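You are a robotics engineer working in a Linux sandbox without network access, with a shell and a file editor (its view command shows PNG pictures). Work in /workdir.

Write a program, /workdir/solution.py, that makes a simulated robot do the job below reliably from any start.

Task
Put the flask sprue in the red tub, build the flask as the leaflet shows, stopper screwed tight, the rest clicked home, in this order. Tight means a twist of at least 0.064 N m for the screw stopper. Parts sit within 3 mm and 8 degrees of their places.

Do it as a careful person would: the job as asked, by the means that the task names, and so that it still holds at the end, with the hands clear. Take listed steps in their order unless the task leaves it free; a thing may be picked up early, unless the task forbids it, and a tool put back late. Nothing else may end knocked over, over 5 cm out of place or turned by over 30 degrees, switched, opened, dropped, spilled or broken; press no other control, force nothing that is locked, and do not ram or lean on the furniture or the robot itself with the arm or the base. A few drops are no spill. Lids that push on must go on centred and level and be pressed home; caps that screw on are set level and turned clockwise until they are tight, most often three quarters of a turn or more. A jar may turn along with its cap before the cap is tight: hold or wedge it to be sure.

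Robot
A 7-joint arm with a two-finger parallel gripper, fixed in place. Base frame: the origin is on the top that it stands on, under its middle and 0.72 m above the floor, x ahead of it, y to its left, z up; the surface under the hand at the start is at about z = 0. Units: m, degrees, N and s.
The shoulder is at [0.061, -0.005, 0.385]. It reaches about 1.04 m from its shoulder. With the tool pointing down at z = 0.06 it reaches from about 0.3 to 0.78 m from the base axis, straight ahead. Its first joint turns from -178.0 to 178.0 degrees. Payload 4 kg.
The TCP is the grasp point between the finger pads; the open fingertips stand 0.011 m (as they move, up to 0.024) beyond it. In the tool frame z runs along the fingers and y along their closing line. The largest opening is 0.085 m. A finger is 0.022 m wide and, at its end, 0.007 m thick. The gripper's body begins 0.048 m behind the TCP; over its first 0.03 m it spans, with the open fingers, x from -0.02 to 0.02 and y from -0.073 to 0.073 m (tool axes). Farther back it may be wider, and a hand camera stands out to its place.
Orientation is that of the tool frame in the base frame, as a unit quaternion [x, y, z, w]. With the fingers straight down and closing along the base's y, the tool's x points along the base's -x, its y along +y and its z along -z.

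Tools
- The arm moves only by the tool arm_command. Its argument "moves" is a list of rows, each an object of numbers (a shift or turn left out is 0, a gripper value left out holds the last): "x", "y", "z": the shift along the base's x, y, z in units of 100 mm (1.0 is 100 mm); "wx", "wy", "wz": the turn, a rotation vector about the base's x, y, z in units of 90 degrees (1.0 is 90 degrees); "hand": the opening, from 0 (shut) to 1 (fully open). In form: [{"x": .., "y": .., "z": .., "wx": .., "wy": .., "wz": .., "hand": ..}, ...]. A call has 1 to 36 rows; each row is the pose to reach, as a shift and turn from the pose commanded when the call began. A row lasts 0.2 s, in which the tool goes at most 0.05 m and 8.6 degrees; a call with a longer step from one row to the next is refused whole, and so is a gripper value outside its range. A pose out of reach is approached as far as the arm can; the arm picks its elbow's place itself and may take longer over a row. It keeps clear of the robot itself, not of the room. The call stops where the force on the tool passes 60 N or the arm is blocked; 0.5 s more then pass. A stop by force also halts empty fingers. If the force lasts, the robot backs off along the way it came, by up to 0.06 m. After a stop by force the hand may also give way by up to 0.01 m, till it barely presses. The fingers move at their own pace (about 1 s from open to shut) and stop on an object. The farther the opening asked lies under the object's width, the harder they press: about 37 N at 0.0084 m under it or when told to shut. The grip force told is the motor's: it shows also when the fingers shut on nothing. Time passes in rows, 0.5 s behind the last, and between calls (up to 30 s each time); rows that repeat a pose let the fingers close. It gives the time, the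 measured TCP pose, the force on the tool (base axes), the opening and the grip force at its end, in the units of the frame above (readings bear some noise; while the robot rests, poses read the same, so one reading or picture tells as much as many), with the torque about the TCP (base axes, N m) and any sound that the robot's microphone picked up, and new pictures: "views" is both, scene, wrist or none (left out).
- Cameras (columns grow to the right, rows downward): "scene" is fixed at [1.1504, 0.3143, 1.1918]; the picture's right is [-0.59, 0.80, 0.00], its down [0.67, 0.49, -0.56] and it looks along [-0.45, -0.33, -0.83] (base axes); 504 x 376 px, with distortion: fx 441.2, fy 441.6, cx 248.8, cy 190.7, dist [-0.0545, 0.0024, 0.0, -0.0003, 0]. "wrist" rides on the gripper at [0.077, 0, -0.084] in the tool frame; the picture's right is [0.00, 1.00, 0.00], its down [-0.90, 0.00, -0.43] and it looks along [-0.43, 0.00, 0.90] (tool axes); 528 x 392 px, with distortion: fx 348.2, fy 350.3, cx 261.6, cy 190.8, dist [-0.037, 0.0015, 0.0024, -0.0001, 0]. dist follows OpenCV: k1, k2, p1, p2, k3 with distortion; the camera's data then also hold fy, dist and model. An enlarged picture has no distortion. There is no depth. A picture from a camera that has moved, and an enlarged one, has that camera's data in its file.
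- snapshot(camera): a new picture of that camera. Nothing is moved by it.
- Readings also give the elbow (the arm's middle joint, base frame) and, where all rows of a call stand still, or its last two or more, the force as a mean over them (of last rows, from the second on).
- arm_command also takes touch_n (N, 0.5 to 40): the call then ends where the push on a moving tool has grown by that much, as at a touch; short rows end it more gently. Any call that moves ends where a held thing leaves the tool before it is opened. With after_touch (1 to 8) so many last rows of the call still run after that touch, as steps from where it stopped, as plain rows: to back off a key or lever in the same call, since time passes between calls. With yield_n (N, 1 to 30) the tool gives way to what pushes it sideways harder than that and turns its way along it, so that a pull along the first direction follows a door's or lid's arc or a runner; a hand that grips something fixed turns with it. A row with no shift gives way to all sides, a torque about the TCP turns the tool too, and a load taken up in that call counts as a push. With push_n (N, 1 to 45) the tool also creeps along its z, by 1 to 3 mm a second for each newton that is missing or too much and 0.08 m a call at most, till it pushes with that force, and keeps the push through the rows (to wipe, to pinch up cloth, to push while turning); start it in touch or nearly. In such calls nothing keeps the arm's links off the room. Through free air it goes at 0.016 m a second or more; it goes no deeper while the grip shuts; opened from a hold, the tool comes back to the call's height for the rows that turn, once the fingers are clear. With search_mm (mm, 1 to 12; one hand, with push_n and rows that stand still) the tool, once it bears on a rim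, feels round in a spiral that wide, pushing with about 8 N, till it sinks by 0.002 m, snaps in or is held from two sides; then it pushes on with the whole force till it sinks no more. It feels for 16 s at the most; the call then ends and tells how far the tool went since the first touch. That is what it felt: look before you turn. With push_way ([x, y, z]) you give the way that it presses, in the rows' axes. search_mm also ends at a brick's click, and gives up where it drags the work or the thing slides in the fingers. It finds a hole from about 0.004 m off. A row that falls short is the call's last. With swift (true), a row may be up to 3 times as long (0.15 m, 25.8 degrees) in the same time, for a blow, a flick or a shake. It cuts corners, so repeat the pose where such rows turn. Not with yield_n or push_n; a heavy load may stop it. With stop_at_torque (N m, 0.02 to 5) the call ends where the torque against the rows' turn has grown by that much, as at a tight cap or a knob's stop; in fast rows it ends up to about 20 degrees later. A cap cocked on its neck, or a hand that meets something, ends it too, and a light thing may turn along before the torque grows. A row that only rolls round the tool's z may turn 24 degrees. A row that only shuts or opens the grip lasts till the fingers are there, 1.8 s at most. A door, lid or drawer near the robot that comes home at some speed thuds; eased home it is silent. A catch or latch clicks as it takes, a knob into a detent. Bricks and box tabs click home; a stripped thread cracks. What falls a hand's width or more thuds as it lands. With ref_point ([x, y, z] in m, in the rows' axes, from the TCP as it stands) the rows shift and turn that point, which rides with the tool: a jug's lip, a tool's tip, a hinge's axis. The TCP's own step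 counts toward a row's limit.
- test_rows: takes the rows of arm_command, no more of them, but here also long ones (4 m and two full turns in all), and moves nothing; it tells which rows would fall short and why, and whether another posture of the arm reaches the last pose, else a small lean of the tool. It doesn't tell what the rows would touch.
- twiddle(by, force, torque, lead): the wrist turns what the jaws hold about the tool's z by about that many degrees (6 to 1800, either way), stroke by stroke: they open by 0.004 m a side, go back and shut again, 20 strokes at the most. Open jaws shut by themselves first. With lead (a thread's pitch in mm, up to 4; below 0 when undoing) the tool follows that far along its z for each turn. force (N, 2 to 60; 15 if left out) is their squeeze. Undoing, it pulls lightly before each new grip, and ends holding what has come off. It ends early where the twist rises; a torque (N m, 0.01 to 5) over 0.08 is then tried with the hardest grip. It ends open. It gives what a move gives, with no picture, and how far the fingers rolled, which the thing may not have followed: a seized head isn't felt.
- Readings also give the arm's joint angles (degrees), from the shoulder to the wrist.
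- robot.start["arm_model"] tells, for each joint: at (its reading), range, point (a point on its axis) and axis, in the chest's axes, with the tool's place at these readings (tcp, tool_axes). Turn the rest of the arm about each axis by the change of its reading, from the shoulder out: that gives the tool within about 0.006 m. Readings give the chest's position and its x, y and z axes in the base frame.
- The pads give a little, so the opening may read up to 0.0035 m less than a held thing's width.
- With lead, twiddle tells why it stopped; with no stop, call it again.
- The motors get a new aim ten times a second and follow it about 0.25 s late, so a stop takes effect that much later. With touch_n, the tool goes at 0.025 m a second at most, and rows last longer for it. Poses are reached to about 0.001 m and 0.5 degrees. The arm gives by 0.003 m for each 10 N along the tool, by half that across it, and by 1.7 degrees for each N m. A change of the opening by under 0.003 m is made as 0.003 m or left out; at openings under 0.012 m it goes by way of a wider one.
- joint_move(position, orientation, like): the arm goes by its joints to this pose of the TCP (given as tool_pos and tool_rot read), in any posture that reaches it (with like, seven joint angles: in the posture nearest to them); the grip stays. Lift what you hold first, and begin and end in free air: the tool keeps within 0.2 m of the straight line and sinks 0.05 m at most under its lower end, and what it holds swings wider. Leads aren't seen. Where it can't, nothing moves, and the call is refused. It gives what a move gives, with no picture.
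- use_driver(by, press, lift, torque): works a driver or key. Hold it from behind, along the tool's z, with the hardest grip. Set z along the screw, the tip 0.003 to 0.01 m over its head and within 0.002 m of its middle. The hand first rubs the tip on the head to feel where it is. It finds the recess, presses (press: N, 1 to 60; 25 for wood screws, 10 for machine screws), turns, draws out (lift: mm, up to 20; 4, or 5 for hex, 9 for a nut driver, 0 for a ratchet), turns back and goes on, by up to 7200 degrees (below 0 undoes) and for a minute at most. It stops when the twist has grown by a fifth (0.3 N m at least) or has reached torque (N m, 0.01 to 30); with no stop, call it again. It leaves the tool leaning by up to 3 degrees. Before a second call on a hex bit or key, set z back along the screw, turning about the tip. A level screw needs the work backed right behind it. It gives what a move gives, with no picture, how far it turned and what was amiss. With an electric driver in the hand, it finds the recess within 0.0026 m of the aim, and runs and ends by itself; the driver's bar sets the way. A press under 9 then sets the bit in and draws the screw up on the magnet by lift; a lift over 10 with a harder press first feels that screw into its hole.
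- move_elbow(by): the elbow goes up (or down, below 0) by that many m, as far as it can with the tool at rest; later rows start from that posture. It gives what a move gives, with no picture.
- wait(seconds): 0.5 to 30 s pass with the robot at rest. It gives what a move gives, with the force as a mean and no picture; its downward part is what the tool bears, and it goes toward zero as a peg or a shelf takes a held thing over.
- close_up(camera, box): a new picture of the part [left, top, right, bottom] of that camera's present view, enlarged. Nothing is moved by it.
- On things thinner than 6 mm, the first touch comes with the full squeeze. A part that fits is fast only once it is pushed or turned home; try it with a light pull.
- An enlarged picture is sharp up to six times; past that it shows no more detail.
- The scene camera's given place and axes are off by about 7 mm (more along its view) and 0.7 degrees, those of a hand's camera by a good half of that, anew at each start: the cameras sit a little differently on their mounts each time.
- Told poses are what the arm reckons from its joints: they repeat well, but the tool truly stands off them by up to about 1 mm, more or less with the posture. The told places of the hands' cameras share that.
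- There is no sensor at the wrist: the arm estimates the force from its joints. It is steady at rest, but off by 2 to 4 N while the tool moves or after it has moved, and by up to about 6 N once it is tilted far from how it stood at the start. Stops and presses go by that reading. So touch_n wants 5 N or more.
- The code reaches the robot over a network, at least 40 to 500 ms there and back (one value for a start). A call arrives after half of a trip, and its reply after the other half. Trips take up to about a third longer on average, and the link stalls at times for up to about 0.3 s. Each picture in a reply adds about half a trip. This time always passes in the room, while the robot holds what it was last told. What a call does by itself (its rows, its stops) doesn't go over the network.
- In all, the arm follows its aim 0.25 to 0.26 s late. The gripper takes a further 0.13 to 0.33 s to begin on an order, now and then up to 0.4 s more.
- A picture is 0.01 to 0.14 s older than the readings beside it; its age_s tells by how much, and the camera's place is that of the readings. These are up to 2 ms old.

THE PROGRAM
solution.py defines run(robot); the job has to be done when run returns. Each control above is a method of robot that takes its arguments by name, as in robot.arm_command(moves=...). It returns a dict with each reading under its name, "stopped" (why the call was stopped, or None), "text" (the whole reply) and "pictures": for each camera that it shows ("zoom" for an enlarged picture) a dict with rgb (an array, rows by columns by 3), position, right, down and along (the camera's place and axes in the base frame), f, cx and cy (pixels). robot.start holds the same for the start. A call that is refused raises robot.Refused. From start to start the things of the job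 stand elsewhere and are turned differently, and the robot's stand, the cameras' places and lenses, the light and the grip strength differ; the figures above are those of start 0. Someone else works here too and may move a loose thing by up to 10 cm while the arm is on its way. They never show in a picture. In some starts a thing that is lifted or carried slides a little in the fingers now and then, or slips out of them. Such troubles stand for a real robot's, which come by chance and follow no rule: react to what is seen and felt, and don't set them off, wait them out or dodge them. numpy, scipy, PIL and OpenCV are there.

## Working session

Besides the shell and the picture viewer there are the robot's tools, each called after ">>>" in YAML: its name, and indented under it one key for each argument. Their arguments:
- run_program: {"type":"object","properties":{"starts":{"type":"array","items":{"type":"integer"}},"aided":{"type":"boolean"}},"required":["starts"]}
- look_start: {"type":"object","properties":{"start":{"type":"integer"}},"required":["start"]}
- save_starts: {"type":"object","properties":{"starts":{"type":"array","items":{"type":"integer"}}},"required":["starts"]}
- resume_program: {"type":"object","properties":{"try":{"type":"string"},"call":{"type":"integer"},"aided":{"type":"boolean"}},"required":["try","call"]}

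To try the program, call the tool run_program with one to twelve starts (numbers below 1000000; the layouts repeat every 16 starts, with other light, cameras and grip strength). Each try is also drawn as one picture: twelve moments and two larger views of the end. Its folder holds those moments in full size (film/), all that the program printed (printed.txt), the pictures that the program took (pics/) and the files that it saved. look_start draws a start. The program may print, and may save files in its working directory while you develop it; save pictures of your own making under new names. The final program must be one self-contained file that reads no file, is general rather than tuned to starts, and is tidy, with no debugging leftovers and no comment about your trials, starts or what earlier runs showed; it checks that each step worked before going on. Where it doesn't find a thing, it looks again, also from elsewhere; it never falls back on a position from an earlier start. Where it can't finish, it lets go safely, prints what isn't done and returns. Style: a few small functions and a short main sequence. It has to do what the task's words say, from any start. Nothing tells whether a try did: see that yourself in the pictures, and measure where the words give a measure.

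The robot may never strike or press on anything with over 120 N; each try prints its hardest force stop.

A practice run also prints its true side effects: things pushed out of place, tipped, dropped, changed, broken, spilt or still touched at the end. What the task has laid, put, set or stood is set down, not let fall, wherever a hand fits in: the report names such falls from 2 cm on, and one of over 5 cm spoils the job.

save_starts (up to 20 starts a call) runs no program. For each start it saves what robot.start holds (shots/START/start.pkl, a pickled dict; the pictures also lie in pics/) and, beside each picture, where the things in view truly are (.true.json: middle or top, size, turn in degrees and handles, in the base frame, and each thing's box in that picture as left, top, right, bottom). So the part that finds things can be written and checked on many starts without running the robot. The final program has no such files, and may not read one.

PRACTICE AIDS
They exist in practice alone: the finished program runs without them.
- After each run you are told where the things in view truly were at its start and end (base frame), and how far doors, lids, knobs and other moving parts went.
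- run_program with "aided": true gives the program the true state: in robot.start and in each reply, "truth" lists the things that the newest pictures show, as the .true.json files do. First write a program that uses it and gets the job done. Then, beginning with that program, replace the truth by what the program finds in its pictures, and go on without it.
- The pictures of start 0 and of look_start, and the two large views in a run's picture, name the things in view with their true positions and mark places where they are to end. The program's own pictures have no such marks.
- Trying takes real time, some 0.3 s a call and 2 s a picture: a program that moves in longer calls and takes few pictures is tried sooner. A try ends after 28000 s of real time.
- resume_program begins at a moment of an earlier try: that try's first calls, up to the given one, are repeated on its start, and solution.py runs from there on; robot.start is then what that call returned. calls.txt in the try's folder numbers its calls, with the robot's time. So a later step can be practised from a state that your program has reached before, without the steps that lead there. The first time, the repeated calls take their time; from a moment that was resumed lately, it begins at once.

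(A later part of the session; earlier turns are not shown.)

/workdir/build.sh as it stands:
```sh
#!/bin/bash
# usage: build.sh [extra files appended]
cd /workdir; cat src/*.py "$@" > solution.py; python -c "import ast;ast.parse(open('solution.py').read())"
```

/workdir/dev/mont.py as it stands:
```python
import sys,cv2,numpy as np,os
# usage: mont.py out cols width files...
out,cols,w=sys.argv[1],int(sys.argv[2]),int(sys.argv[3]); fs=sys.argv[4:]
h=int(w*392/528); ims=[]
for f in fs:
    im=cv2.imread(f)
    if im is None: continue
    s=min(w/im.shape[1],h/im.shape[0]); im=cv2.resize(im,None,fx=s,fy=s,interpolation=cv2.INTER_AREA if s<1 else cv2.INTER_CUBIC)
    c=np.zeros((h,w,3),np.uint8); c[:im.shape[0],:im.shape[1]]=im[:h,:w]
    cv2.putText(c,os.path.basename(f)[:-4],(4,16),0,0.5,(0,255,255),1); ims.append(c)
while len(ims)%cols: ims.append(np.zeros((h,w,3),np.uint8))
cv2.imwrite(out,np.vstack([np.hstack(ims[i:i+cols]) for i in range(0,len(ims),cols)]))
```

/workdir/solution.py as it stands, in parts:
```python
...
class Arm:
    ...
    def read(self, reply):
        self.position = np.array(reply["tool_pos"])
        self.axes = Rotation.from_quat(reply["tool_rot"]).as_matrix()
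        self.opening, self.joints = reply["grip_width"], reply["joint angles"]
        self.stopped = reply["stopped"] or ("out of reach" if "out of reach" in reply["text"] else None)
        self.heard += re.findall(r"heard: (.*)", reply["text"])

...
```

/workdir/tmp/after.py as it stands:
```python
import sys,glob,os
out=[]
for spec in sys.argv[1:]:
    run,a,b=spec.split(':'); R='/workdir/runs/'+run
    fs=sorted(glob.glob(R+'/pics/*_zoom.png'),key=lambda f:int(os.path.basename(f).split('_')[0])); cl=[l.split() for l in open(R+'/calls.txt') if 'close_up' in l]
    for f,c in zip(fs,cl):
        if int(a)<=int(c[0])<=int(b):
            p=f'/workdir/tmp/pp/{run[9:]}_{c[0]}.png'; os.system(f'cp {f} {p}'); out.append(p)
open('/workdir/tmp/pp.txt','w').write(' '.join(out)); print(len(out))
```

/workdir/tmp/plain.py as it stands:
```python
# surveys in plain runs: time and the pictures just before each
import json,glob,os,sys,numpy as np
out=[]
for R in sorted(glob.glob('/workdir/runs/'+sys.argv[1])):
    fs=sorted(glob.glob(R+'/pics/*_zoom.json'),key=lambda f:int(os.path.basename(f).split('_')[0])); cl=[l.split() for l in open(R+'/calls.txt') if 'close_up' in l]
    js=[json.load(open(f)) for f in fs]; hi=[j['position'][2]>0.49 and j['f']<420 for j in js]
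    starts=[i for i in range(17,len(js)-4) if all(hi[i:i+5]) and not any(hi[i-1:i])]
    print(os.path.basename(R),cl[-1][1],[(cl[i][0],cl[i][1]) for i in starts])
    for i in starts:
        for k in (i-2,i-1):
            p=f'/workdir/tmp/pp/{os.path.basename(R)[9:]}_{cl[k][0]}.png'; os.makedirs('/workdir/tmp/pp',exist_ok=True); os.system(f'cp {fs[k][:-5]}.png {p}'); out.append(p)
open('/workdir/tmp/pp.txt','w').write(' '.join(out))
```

View /workdir/tmp/m.png

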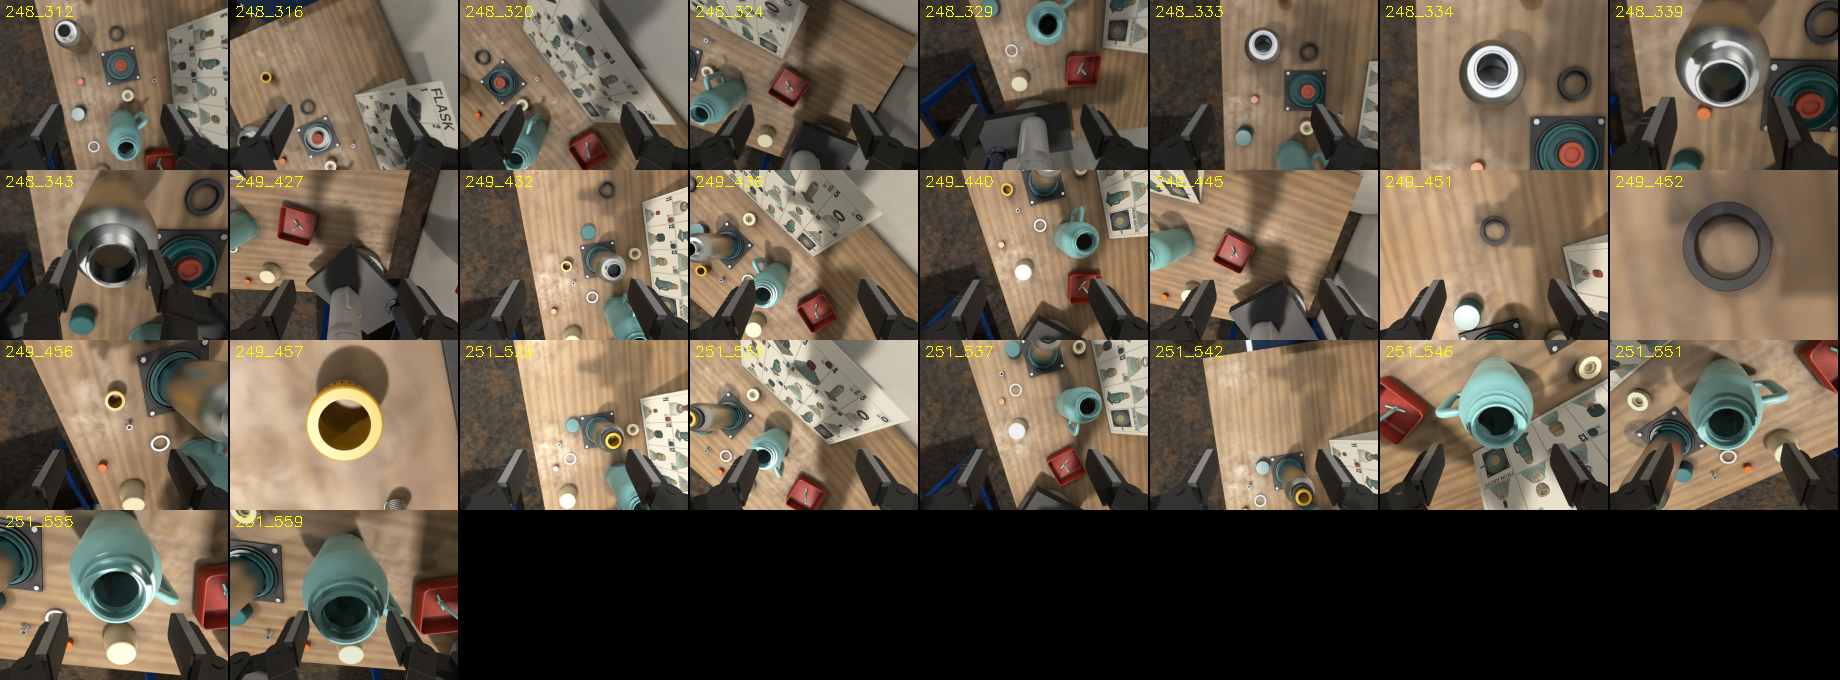

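```bash
cd /workdir && ./build.sh && python3 tmp/unused.py; python3 -c "import ast;ast.parse(open('solution.py').read())" && cp solution.py tmp/solution_092.py && rm -rf tmp/src_092 && cp -r src tmp/src_092 && diff tmp/solution_085.py solution.py
```

```text
unused def run
145 functions; longest [(22, 'outline'), (22, 'travel'), (23, 'calibrate'), (24, 'matches'), (24, 'pick_up'), (27, 'pry_sprue'), (27, 'sightings'), (32, 'columns')]
longest lines [130, 130, 131, 131, 131, 131, 131, 131, 131, 132, 132, 132] 10
[] [] []
1384c1384
<     """Press the part down with the fingertips."""
---
>     """Press the part down with the fingertips. A hard push can force them into its bore, so they leave it shut."""
1392a1393,1394
>     if part.snap and part.press:
>         arm.grip(0.0)
```

>>> run_program:
  starts: [254,255,256,257,258,259,260,261,262,263,264,265]

```text
start 254: the program ran to its end; ended at 1660 s after 906 calls; force stops 0; side effects: none; picture: runs/092_start254/film.png
truly, at the start (base frame, m): flask sprue middle [0.391, 0.331, 0.048], turned -175.0 degrees; red tub top [0.225, 0.253, 0.004], turned 176.0 degrees; flask foot middle [0.735, 0.391, 0.01], turned -123.0 degrees; liner cushion middle [0.557, 0.354, 0.01], turned 143.0 degrees; steel liner middle [0.892, 0.376, 0.085], turned 126.0 degrees; rubber collar middle [0.683, 0.159, 0.005], turned 163.0 degrees; tea strainer middle [0.704, 0.269, 0.019], turned -112.0 degrees; stopper spring middle [0.711, 0.485, 0.01], turned -89.0 degrees; inner cup middle [0.321, 0.394, 0.015], turned -62.0 degrees; small flask shell middle [0.386, 0.211, 0.04], turned -175.0 degrees; neck gasket middle [0.422, 0.37, 0.004], turned 159.0 degrees; screw stopper middle [0.607, 0.448, 0.013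], turned 52.0 degrees; pouring button middle [0.368, 0.459, 0.008], turned 91.0 degrees; flask cup middle [0.193, 0.423, 0.026], turned 81.0 degrees; leaflet middle [0.595, -0.005, 0.133], turned -179.0 degrees
truly, at the end (base frame, m): flask sprue middle [0.224, 0.252, 0.036], turned 59.0 degrees; red tub top [0.225, 0.253, 0.004], turned 176.0 degrees; flask foot middle [0.601, 0.26, 0.016], turned -129.0 degrees; steel liner middle [0.602, 0.26, 0.107], turned 128.0 degrees; rubber collar middle [0.773, 0.126, 0.005], turned -25.0 degrees; tea strainer middle [0.704, 0.269, 0.019], turned -112.0 degrees; stopper spring middle [0.711, 0.485, 0.01], turned -89.0 degrees; inner cup middle [0.321, 0.394, 0.015], turned -62.0 degrees; small flask shell middle [0.424, 0.223, 0.098], turned -15.0 degrees; neck gasket middle [0.422, 0.37, 0.004], turned 159.0 degrees; screw stopper middle [0.607, 0.448, 0.013], turned 52.0 degrees; pouring button middle [0.368, 0.459, 0.008], turned 91.0 degrees; flask cup middle [0.193, 0.423, 0.026], turned 81.0 degrees; leaflet middle [0.595, -0.005, 0.133], turned -179.0 degrees
Not finished: the collar is not on the flask. Not built in: collar, strainer, shell, gasket, stopper, spring, button, inner cup, cup.

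start 255: the program ran to its end; ended at 1536 s after 780 calls; force stops 0; side effects: none; picture: runs/092_start255/film.png
truly, at the start (base frame, m): flask sprue middle [0.307, -0.114, 0.048], turned -119.0 degrees; flask foot middle [0.769, -0.037, 0.01], turned -8.0 degrees; liner cushion middle [0.455, -0.011, 0.01], turned 106.0 degrees; steel liner middle [0.739, -0.179, 0.085], turned -113.0 degrees; rubber collar middle [0.896, -0.012, 0.005], turned 172.0 degrees; tea strainer middle [0.894, 0.06, 0.019], turned 157.0 degrees; stopper spring middle [0.611, 0.052, 0.01], turned -97.0 degrees; inner cup middle [0.438, 0.072, 0.015], turned 29.0 degrees; small flask shell middle [0.404, -0.185, 0.04], turned -119.0 degrees; neck gasket middle [0.575, -0.25, 0.004], turned -72.0 degrees; screw stopper middle [0.609, -0.013, 0.013], turned -62.0 degrees; pouring button middle [0.348, 0.019, 0.008], turned -138.0 degrees; flask cup middle [0.233, -0.037, 0.026], turned 177.0 degrees
truly, at the end (base frame, m): flask sprue middle [0.204, -0.23, 0.036], turned 117.0 degrees; red tub top [0.206, -0.231, 0.004], turned -176.0 degrees; flask foot middle [0.601, -0.14, 0.016], turned -53.0 degrees; small flask shell middle [0.583, -0.14, 0.112], turned -180.0 degrees; flask cup middle [0.601, -0.14, 0.22], turned 176.0 degrees; leaflet middle [0.65, -0.409, 0.133], turned 177.0 degrees

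start 256: the program ran to its end; ended at 1632 s after 799 calls; force stops 0; side effects: none; picture: runs/092_start256/film.png
truly, at the start (base frame, m): flask sprue middle [0.507, -0.244, 0.048], turned 65.0 degrees; red tub top [0.209, -0.212, 0.004], turned -75.0 degrees; flask foot middle [0.717, 0.037, 0.01], turned -177.0 degrees; liner cushion middle [0.833, -0.027, 0.01], turned -122.0 degrees; steel liner middle [0.784, -0.129, 0.085], turned -139.0 degrees; rubber collar middle [0.932, -0.174, 0.005], turned -71.0 degrees; tea strainer middle [0.947, -0.012, 0.019], turned 34.0 degrees; stopper spring middle [0.376, 0.076, 0.01], turned 92.0 degrees; inner cup middle [0.527, -0.236, 0.015], turned 42.0 degrees; small flask shell middle [0.406, -0.18, 0.04], turned 65.0 degrees; neck gasket middle [0.431, 0.073, 0.004], turned -121.0 degrees; screw stopper middle [0.622, -0.044, 0.013], turned -175.0 degrees; pouring button middle [0.506, -0.024, 0.008], turned 57.0 degrees; flask cup middle [0.389, -0.042, 0.026], turned -74.0 degrees; leaflet middle [0.634, -0.417, 0.133], turned 178.0 degrees; red tub middle [0.209, -0.212, 0.023], turned -75.0 degrees
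truly, at the end (base frame, m): flask sprue middle [0.21, -0.213, 0.036], turned -62.0 degrees; red tub top [0.209, -0.212, 0.004], turned -75.0 degrees; flask foot middle [0.601, -0.141, 0.016], turned 169.0 degrees; small flask shell middle [0.583, -0.141, 0.112], turned 180.0 degrees; flask cup middle [0.601, -0.141, 0.22], turned -90.0 degrees; leaflet middle [0.634, -0.417, 0.133], turned 178.0 degrees

start 257: the program ran to its end; ended at 1580 s after 919 calls; force stops 0; side effects: none; picture: runs/092_start257/film.png
truly, at the start (base frame, m): flask sprue middle [0.347, -0.108, 0.048], turned -145.0 degrees; red tub top [0.229, -0.268, 0.004], turned -154.0 degrees; flask foot middle [0.903, -0.003, 0.01], turned -88.0 degrees; liner cushion middle [0.761, -0.003, 0.01], turned -1.0 degrees; steel liner middle [0.74, -0.213, 0.085], turned -107.0 degrees; rubber collar middle [0.893, -0.219, 0.005], turned -14.0 degrees; tea strainer middle [0.564, 0.059, 0.019], turned -19.0 degrees; stopper spring middle [0.62, -0.008, 0.01], turned -136.0 degrees; inner cup middle [0.62, -0.245, 0.015], turned 115.0 degrees; small flask shell middle [0.403, -0.213, 0.04], turned -145.0 degrees; neck gasket middle [0.551, -0.034, 0.004], turned -22.0 degrees; screw stopper middle [0.496, 0.063, 0.013], turned 20.0 degrees; pouring button middle [0.42, -0.006, 0.008], turned -74.0 degrees; flask cup middle [0.342, 0.0, 0.026], turned -84.0 degrees; leaflet middle [0.537, -0.4, 0.133], turned 177.0 degrees; red tub middle [0.229, -0.268, 0.023], turned -154.0 degrees
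truly, at the end (base frame, m): flask sprue middle [0.227, -0.268, 0.036], turned -74.0 degrees; red tub top [0.229, -0.268, 0.004], turned -154.0 degrees; flask foot middle [0.601, -0.141, 0.016], turned -87.0 degrees; small flask shell middle [0.583, -0.14, 0.112], turned 180.0 degrees; flask cup middle [0.601, -0.14, 0.22], turned -97.0 degrees; leaflet middle [0.537, -0.4, 0.133], turned 177.0 degrees

start 258: the program ran to its end; ended at 1634 s after 858 calls; force stops 0; side effects: none; picture: runs/092_start258/film.png
truly, at the start (base frame, m): flask sprue middle [0.402, 0.233, 0.048], turned 86.0 degrees; red tub top [0.086, 0.329, 0.004], turned -155.0 degrees; flask foot middle [0.696, 0.41, 0.01], turned -130.0 degrees; liner cushion middle [0.855, 0.263, 0.01], turned 67.0 degrees; steel liner middle [0.685, 0.201, 0.085], turned 163.0 degrees; rubber collar middle [0.85, 0.395, 0.005], turned -7.0 degrees; tea strainer middle [0.545, 0.429, 0.019], turned 93.0 degrees; stopper spring middle [0.414, 0.192, 0.01], turned 80.0 degrees; inner cup middle [0.466, 0.382, 0.015], turned -161.0 degrees; small flask shell middle [0.285, 0.256, 0.04], turned 86.0 degrees; neck gasket middle [0.208, 0.433, 0.004], turned -173.0 degrees; screw stopper middle [0.231, 0.36, 0.013], turned -25.0 degrees; pouring button middle [0.479, 0.474, 0.008], turned 164.0 degrees; flask cup middle [0.37, 0.36, 0.026], turned -97.0 degrees; leaflet middle [0.53, 0.015, 0.133], turned 180.0 degrees
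truly, at the end (base frame, m): flask sprue middle [0.086, 0.328, 0.036], turned 87.0 degrees; red tub top [0.086, 0.329, 0.004], turned -155.0 degrees; flask foot middle [0.5, 0.261, 0.016], turned -151.0 degrees; small flask shell middle [0.482, 0.26, 0.112], turned -180.0 degrees; flask cup middle [0.5, 0.261, 0.219], turned -113.0 degrees; leaflet middle [0.53, 0.015, 0.133], turned 180.0 degrees

start 259: the program ran to its end; ended at 1325 s after 772 calls; force stops 0; side effects: none; picture: runs/092_start259/film.png
truly, at the start (base frame, m): flask sprue middle [0.315, 0.23, 0.216], turned 165.0 degrees; red tub top [0.122, 0.333, 0.004], turned -172.0 degrees; flask foot middle [0.889, 0.233, 0.01], turned -28.0 degrees; liner cushion middle [0.612, 0.166, 0.01], turned -38.0 degrees; steel liner middle [0.665, 0.277, 0.085], turned 26.0 degrees; rubber collar middle [0.761, 0.139, 0.005], turned 116.0 degrees; tea strainer middle [0.752, 0.385, 0.019], turned -53.0 degrees; stopper spring middle [0.208, 0.386, 0.01], turned 33.0 degrees; inner cup middle [0.425, 0.472, 0.015], turned 139.0 degrees; small flask shell middle [0.298, 0.234, 0.098], turned 165.0 degrees; neck gasket middle [0.2, 0.507, 0.004], turned 56.0 degrees; screw stopper middle [0.091, 0.483, 0.013], turned 146.0 degrees; pouring button middle [0.41, 0.163, 0.008], turned -16.0 degrees; flask cup middle [0.269, 0.387, 0.026], turned 94.0 degrees; leaflet middle [0.453, 0.011, 0.133], turned -178.0 degrees
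truly, at the end (base frame, m): flask sprue middle [0.121, 0.329, 0.036], turned -105.0 degrees; red tub top [0.122, 0.333, 0.004], turned -172.0 degrees; flask foot middle [0.5, 0.259, 0.016], turned -32.0 degrees; small flask shell middle [0.482, 0.26, 0.112], turned 179.0 degrees; flask cup middle [0.5, 0.259, 0.219], turned 66.0 degrees; leaflet middle [0.453, 0.011, 0.133], turned -178.0 degrees

start 260: the program ran to its end; ended at 1548 s after 788 calls; force stops 0; side effects: none; picture: runs/092_start260/film.png
truly, at the start (base frame, m): flask sprue middle [0.588, -0.183, 0.048], turned 83.0 degrees; flask foot middle [0.733, 0.022, 0.01], turned -83.0 degrees; liner cushion middle [0.574, 0.036, 0.01], turned 175.0 degrees; steel liner middle [0.834, -0.166, 0.085], turned -107.0 degrees; rubber collar middle [0.938, 0.003, 0.005], turned -117.0 degrees; tea strainer middle [0.721, -0.154, 0.019], turned -46.0 degrees; inner cup middle [0.337, -0.089, 0.015], turned 167.0 degrees; small flask shell middle [0.472, -0.153, 0.04], turned 83.0 degrees; neck gasket middle [0.351, -0.002, 0.004], turned 174.0 degrees; screw stopper middle [0.449, -0.005, 0.013], turned 155.0 degrees; pouring button middle [0.267, -0.127, 0.008], turned 62.0 degrees; flask cup middle [0.162, -0.096, 0.026], turned -33.0 degrees
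truly, at the end (base frame, m): flask sprue middle [0.21, -0.248, 0.036], turned -63.0 degrees; red tub top [0.212, -0.25, 0.004], turned 163.0 degrees; flask foot middle [0.601, -0.14, 0.016], turned -98.0 degrees; small flask shell middle [0.583, -0.14, 0.112], turned 180.0 degrees; flask cup middle [0.601, -0.141, 0.22], turned -64.0 degrees; leaflet middle [0.533, -0.407, 0.133], turned -180.0 degrees

start 261: the program ran to its end; ended at 1555 s after 876 calls; force stops 0; side effects: none; picture: runs/092_start261/film.png
truly, at the start (base frame, m): flask sprue middle [0.438, -0.198, 0.048], turned -20.0 degrees; red tub top [0.717, -0.096, 0.004], turned -178.0 degrees; flask foot middle [0.196, -0.291, 0.01], turned 131.0 degrees; liner cushion middle [0.086, -0.156, 0.01], turned -134.0 degrees; steel liner middle [0.202, -0.044, 0.085], turned -32.0 degrees; rubber collar middle [0.014, -0.242, 0.005], turned -103.0 degrees; tea strainer middle [0.055, -0.327, 0.019], turned -20.0 degrees; stopper spring middle [0.379, -0.321, 0.01], turned 143.0 degrees; inner cup middle [0.534, -0.252, 0.015], turned -26.0 degrees; small flask shell middle [0.494, -0.093, 0.04], turned -20.0 degrees; neck gasket middle [0.312, -0.291, 0.004], turned 29.0 degrees; screw stopper middle [0.745, -0.271, 0.013], turned 119.0 degrees; pouring button middle [0.592, -0.053, 0.008], turned 19.0 degrees; flask cup middle [0.629, -0.298, 0.026], turned 113.0 degrees
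truly, at the end (base frame, m): flask sprue middle [0.714, -0.095, 0.036], turned -123.0 degrees; red tub top [0.717, -0.096, 0.004], turned -178.0 degrees; flask foot middle [0.351, -0.11, 0.016], turned 113.0 degrees; small flask shell middle [0.368, -0.11, 0.112], turned 0.0 degrees; flask cup middle [0.351, -0.11, 0.22], turned 125.0 degrees; leaflet middle [0.389, 0.15, 0.133], turned 3.0 degrees

start 262: the program ran to its end; ended at 1657 s after 841 calls; force stops 0; side effects: none; picture: runs/092_start262/film.png
truly, at the start (base frame, m): flask sprue middle [0.415, -0.195, 0.216], turned 153.0 degrees; flask foot middle [0.795, 0.014, 0.01], turned -160.0 degrees; liner cushion middle [0.743, -0.242, 0.01], turned -44.0 degrees; steel liner middle [0.753, -0.136, 0.085], turned 143.0 degrees; rubber collar middle [0.982, -0.031, 0.005], turned -163.0 degrees; tea strainer middle [0.998, -0.171, 0.019], turned -11.0 degrees; stopper spring middle [0.555, -0.231, 0.01], turned -26.0 degrees; inner cup middle [0.44, 0.005, 0.015], turned 80.0 degrees; small flask shell middle [0.4, -0.187, 0.098], turned 153.0 degrees; neck gasket middle [0.556, 0.017, 0.004], turned -48.0 degrees; screw stopper middle [0.304, -0.042, 0.013], turned 43.0 degrees; pouring button middle [0.496, -0.056, 0.008], turned 176.0 degrees; flask cup middle [0.207, -0.056, 0.026], turned -8.0 degrees
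truly, at the end (base frame, m): flask sprue middle [0.221, -0.203, 0.036], turned 122.0 degrees; red tub top [0.221, -0.203, 0.004], turned -159.0 degrees; flask foot middle [0.6, -0.14, 0.016], turned -70.0 degrees; small flask shell middle [0.583, -0.14, 0.112], turned -180.0 degrees; flask cup middle [0.601, -0.14, 0.22], turned -24.0 degrees; leaflet middle [0.65, -0.406, 0.133], turned -175.0 degrees

start 263: the program ran to its end; ended at 2032 s after 1197 calls; force stops 0; side effects: none; picture: runs/092_start263/film.png
truly, at the start (base frame, m): flask sprue middle [0.364, -0.095, 0.048], turned -152.0 degrees; red tub top [0.211, -0.209, 0.004], turned -175.0 degrees; flask foot middle [0.777, 0.015, 0.01], turned -40.0 degrees; liner cushion middle [0.566, 0.047, 0.01], turned 14.0 degrees; steel liner middle [0.82, -0.116, 0.085], turned -8.0 degrees; rubber collar middle [0.988, -0.089, 0.005], turned -29.0 degrees; tea strainer middle [0.895, 0.029, 0.019], turned -36.0 degrees; stopper spring middle [0.572, -0.009, 0.01], turned 64.0 degrees; inner cup middle [0.464, 0.074, 0.015], turned 106.0 degrees; small flask shell middle [0.406, -0.207, 0.04], turned -152.0 degrees; neck gasket middle [0.719, -0.221, 0.004], turned 163.0 degrees; screw stopper middle [0.492, -0.031, 0.013], turned 161.0 degrees; pouring button middle [0.426, -0.015, 0.008], turned 140.0 degrees; flask cup middle [0.237, -0.039, 0.026], turned -95.0 degrees; leaflet middle [0.636, -0.403, 0.133], turned -179.0 degrees; red tub middle [0.211, -0.209, 0.023], turned -175.0 degrees
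truly, at the end (base frame, m): flask sprue middle [0.211, -0.208, 0.036], turned -61.0 degrees; red tub top [0.211, -0.209, 0.004], turned -175.0 degrees; flask foot middle [0.601, -0.14, 0.016], turned 37.0 degrees; small flask shell middle [0.583, -0.139, 0.112], turned 178.0 degrees; flask cup middle [0.601, -0.14, 0.219], turned -96.0 degrees; leaflet middle [0.632, -0.406, 0.133], turned -180.0 degrees

start 264: the program ran to its end; ended at 1450 s after 821 calls; force stops 0; side effects: none; picture: runs/092_start264/film.png
truly, at the start (base frame, m): flask sprue middle [0.372, -0.015, 0.048], turned 173.0 degrees; red tub top [0.21, -0.207, 0.004], turned 170.0 degrees; flask foot middle [0.675, 0.005, 0.01], turned -110.0 degrees; liner cushion middle [0.919, 0.033, 0.01], turned 76.0 degrees; steel liner middle [0.824, -0.239, 0.085], turned 97.0 degrees; rubber collar middle [0.716, -0.149, 0.005], turned 172.0 degrees; tea strainer middle [0.871, -0.069, 0.019], turned -48.0 degrees; stopper spring middle [0.524, -0.245, 0.01], turned 150.0 degrees; inner cup middle [0.465, 0.045, 0.015], turned -166.0 degrees; small flask shell middle [0.342, -0.131, 0.04], turned 173.0 degrees; neck gasket middle [0.325, 0.021, 0.004], turned 134.0 degrees; screw stopper middle [0.492, -0.143, 0.013], turned 103.0 degrees; pouring button middle [0.576, 0.012, 0.008], turned -115.0 degrees; flask cup middle [0.213, 0.018, 0.026], turned -19.0 degrees
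truly, at the end (base frame, m): flask sprue middle [0.208, -0.206, 0.036], turned -33.0 degrees; red tub top [0.21, -0.207, 0.004], turned 170.0 degrees; flask foot middle [0.601, -0.14, 0.016], turned -123.0 degrees; small flask shell middle [0.583, -0.14, 0.112], turned 180.0 degrees; flask cup middle [0.601, -0.14, 0.22], turned -21.0 degrees; leaflet middle [0.469, -0.402, 0.133], turned 175.0 degrees

start 265: the program ran to its end; ended at 1558 s after 834 calls; force stops 0; side effects: none; picture: runs/092_start265/film.png
truly, at the start (base frame, m): flask sprue middle [0.267, -0.417, 0.048], turned 77.0 degrees; red tub top [0.014, -0.283, 0.004], turned -149.0 degrees; flask foot middle [0.559, -0.534, 0.01], turned 159.0 degrees; liner cushion middle [0.631, -0.686, 0.01], turned -135.0 degrees; steel liner middle [0.371, -0.676, 0.085], turned -137.0 degrees; rubber collar middle [0.454, -0.738, 0.005], turned -61.0 degrees; tea strainer middle [0.411, -0.439, 0.019], turned 94.0 degrees; stopper spring middle [0.353, -0.401, 0.01], turned 93.0 degrees; inner cup middle [0.418, -0.576, 0.015], turned 86.0 degrees; small flask shell middle [0.155, -0.374, 0.04], turned 77.0 degrees; neck gasket middle [0.263, -0.396, 0.004], turned -37.0 degrees; screw stopper middle [0.242, -0.613, 0.013], turned 10.0 degrees; pouring button middle [0.349, -0.271, 0.008], turned 108.0 degrees; flask cup middle [0.236, -0.232, 0.026], turned -67.0 degrees; leaflet middle [0.109, -0.694, 0.133], turned 136.0 degrees; red tub middle [0.014, -0.283, 0.023], turned -149.0 degrees
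truly, at the end (base frame, m): flask sprue middle [0.011, -0.283, 0.036], turned -106.0 degrees; red tub top [0.014, -0.283, 0.004], turned -149.0 degrees; flask foot middle [0.325, -0.524, 0.016], turned 147.0 degrees; small flask shell middle [0.313, -0.512, 0.112], turned 137.0 degrees; flask cup middle [0.325, -0.524, 0.219], turned -66.0 degrees; leaflet middle [0.109, -0.694, 0.133], turned 136.0 degrees
```

```bash
cd /workdir; python3 tmp/plain.py '092_*' && python3 dev/mont.py tmp/m.png 8 230 $(cat tmp/pp.txt)
```

```text
092_start254 1655.7 [('168', '313.9'), ('411', '734.2'), ('630', '1141.1'), ('734', '1331.4'), ('837', '1524.1')]
092_start255 1534.1 []
092_start256 1629.5 []
092_start257 1578.4 [('163', '268.2'), ('838', '1457.8')]
092_start258 1632.2 [('162', '308.7'), ('355', '649.6')]
092_start259 1323.8 [('398', '648.2')]
092_start260 1546.3 []
092_start261 1553.0 [('172', '304.0')]
092_start262 1654.7 []
092_start263 2031.0 [('91', '152.6'), ('289', '479.7'), ('344', '566.6'), ('409', '670.9'), ('468', '765.2'), ('676', '1098.4'), ('993', '1708.4')]
092_start264 1448.2 []
092_start265 1556.7 [('163', '289.5')]
```

View /workdir/tmp/m.png

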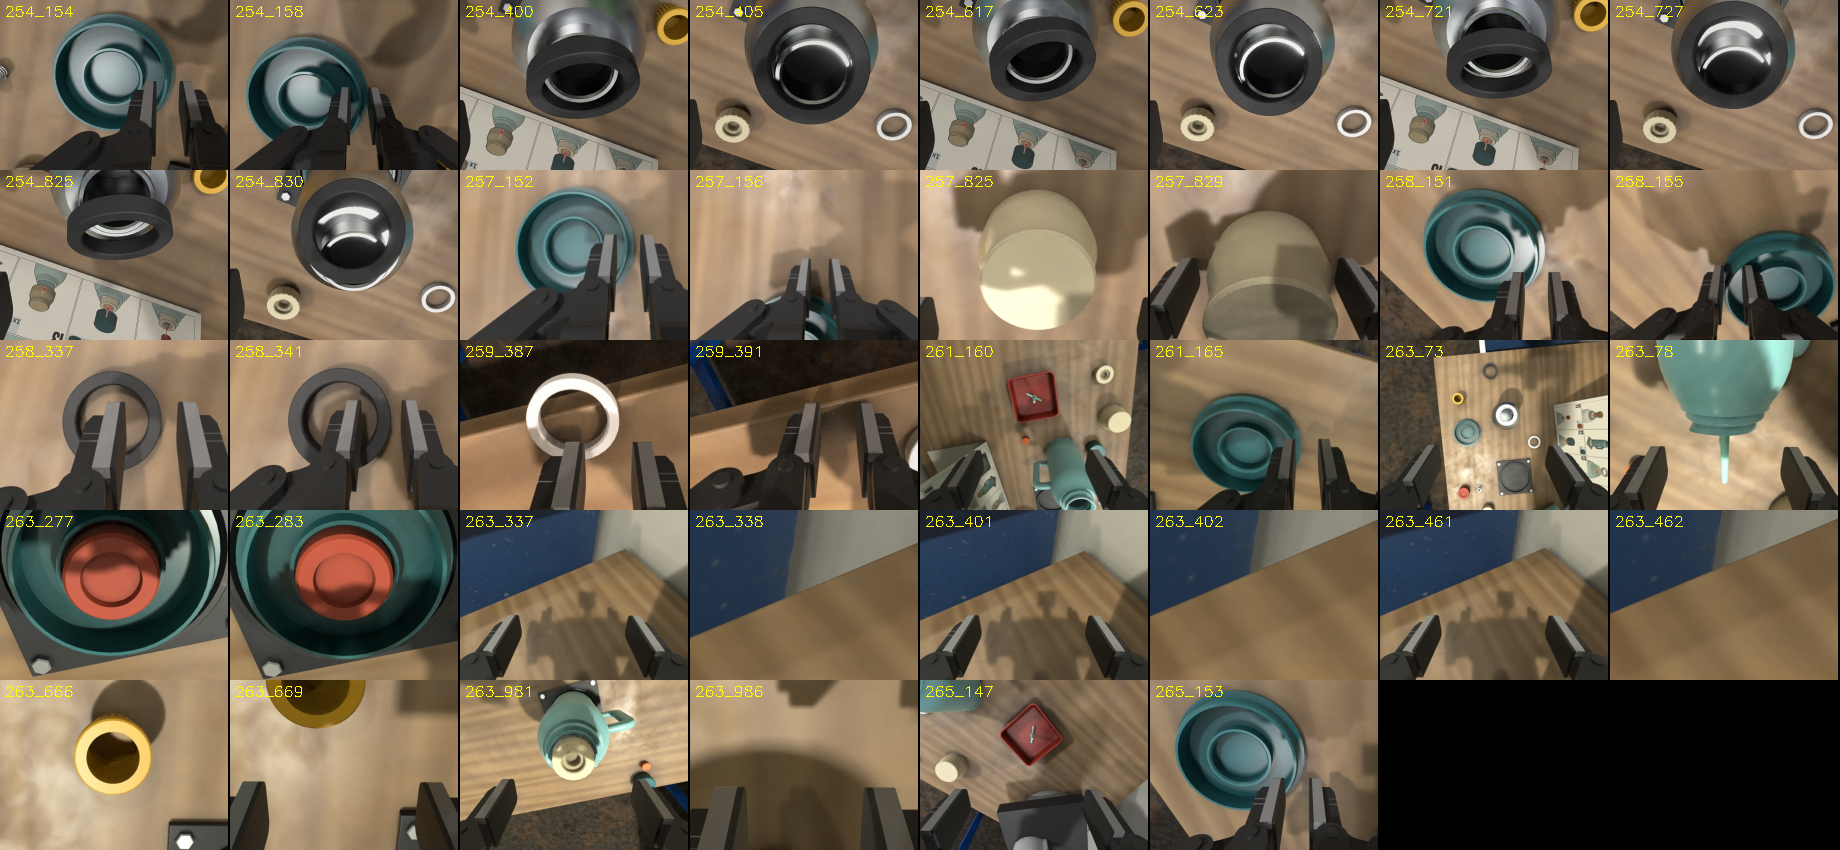

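View /workdir/runs/092_start254/film.png

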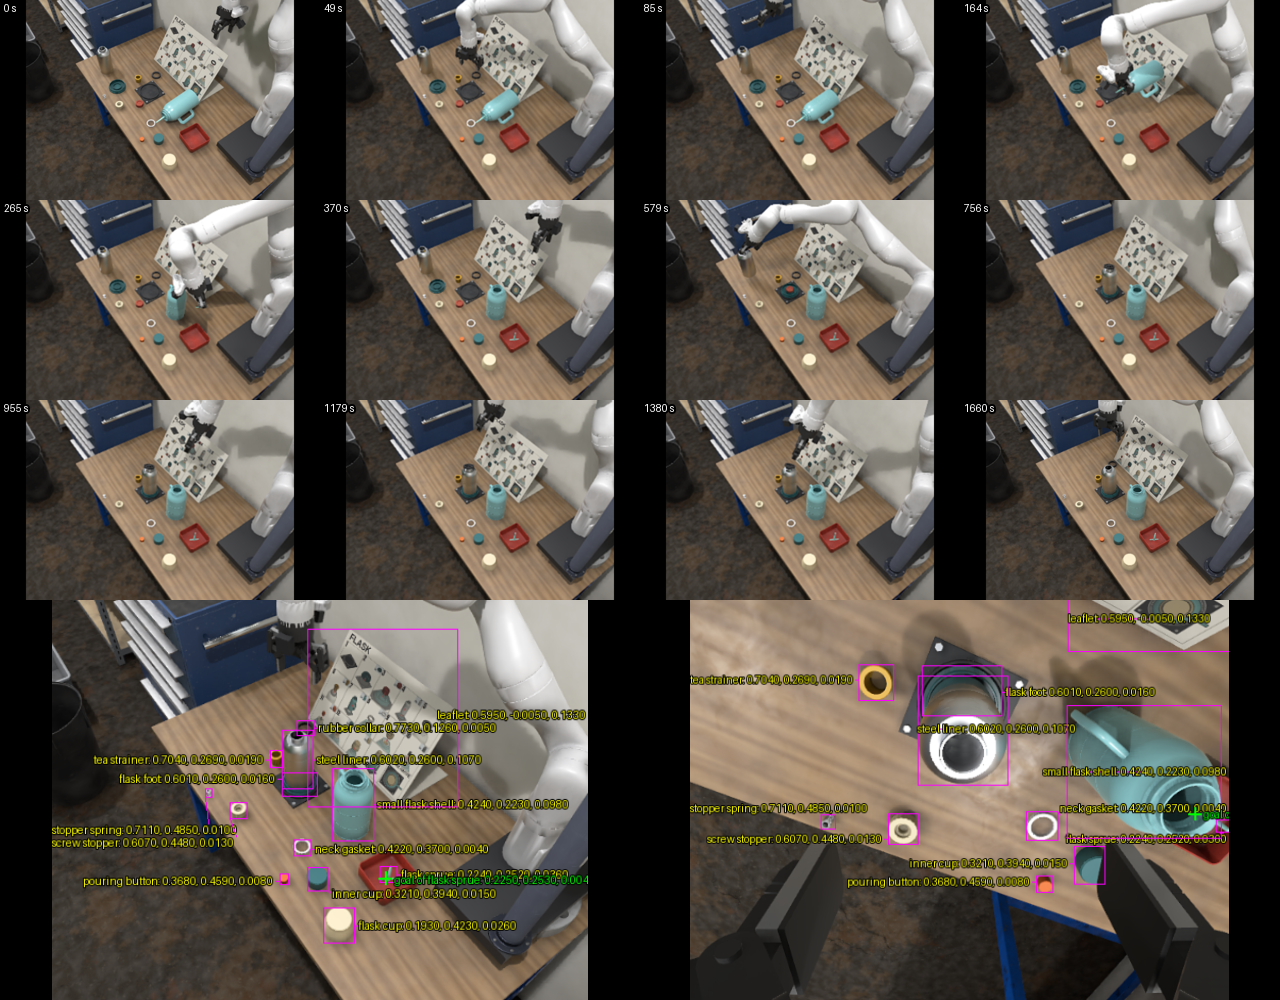

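```bash
cd /workdir && python3 tmp/after.py 092_start254:350:410 092_start254:450:628 092_start254:670:730 && python3 dev/mont.py tmp/m.png 8 230 $(cat tmp/pp.txt); sed -n 368,410p runs/092_start254/calls.txt | tr '\n' ';'
```

```text
59
368 654.0 s arm_command;369 658.3 s joint_move;370 662.7 s joint_move;371 665.5 s arm_command;372 665.8 s close_up;373 667.7 s arm_command;374 668.8 s arm_command;375 670.9 s arm_command;376 671.1 s close_up;377 672.2 s arm_command;378 674.1 s arm_command;379 675.6 s arm_command;380 677.6 s arm_command;381 680.5 s joint_move;382 681.6 s arm_command;383 681.8 s close_up;384 683.1 s arm_command;385 684.0 s arm_command;386 685.5 s arm_command;387 687.3 s arm_command;388 688.8 s arm_command;389 689.8 s arm_command;390 690.8 s joint_move;391 691.9 s arm_command;392 693.5 s arm_command;393 697.1 s arm_command;394 699.4 s arm_command;395 701.2 s arm_command;396 702.3 s arm_command;397 703.2 s arm_command;398 708.4 s joint_move;399 710.0 s arm_command;400 710.3 s close_up;401 711.3 s arm_command;402 716.8 s joint_move;403 722.2 s joint_move;404 723.3 s arm_command;405 723.5 s close_up;406 724.8 s arm_command;407 725.9 s arm_command;408 727.5 s arm_command;409 732.9 s joint_move;410 734.0 s arm_command;
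```

View /workdir/tmp/m.png

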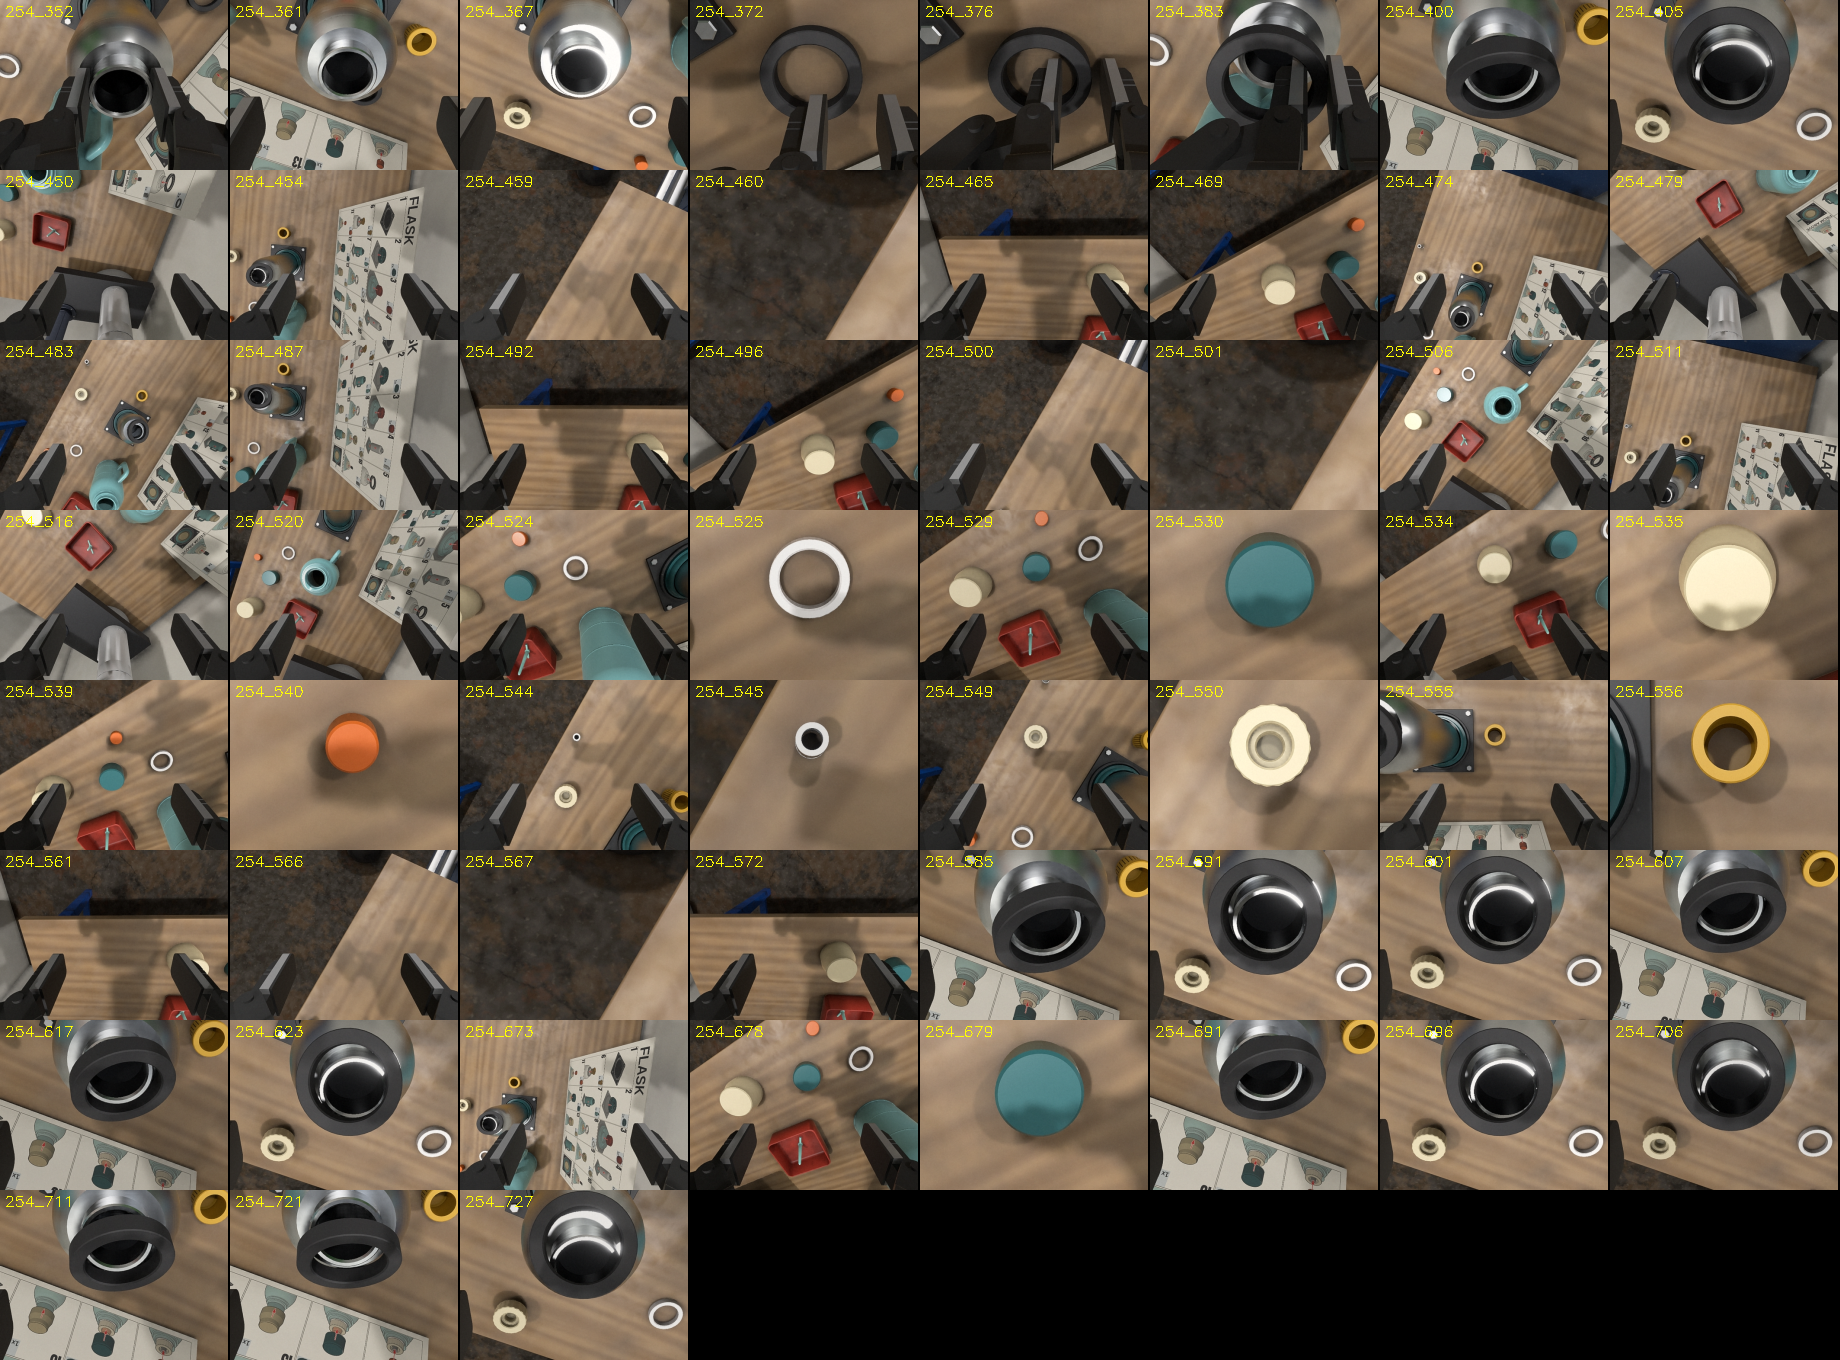

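```bash
cd /workdir && python3 tmp/after.py 092_start255:1:1 >/dev/null; python3 tmp/after.py 092_start258:380:420 >/dev/null; ls tmp/pp | grep -E '^258_(3[89]|4)' | tr '\n' ' '; python3 dev/mont.py tmp/m2.png 4 450 tmp/pp/254_376.png tmp/pp/254_383.png tmp/pp/254_400.png tmp/pp/254_405.png $(ls tmp/pp/258_3[89]* tmp/pp/258_4[0-2]* | tail -8); python3 tmp/after.py 092_start263:283:345 092_start263:385:408 092_start263:500:560 && python3 dev/mont.py tmp/m.png 8 230 $(cat tmp/pp.txt); sed -n 283,290p runs/092_start263/calls.txt | tr '\n' ';';  sed -n 330,345p runs/092_start263/calls.txt | tr '\n' ';'
```

```text
258_381.png 258_385.png 258_389.png 258_393.png 258_398.png 258_402.png 258_403.png 258_407.png 258_411.png 258_418.png 32
283 468.1 s close_up;284 469.8 s arm_command;285 470.8 s arm_command;286 473.4 s arm_command;287 478.6 s joint_move;288 479.6 s arm_command;289 479.7 s close_up;290 480.6 s arm_command;330 529.7 s joint_move;331 530.9 s arm_command;332 530.9 s close_up;333 549.4 s arm_command;334 551.7 s joint_move;335 554.3 s joint_move;336 557.1 s arm_command;337 557.1 s close_up;338 557.6 s close_up;339 559.5 s arm_command;340 560.7 s arm_command;341 562.9 s arm_command;342 565.5 s joint_move;343 566.5 s arm_command;344 566.6 s close_up;345 567.5 s arm_command;
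```

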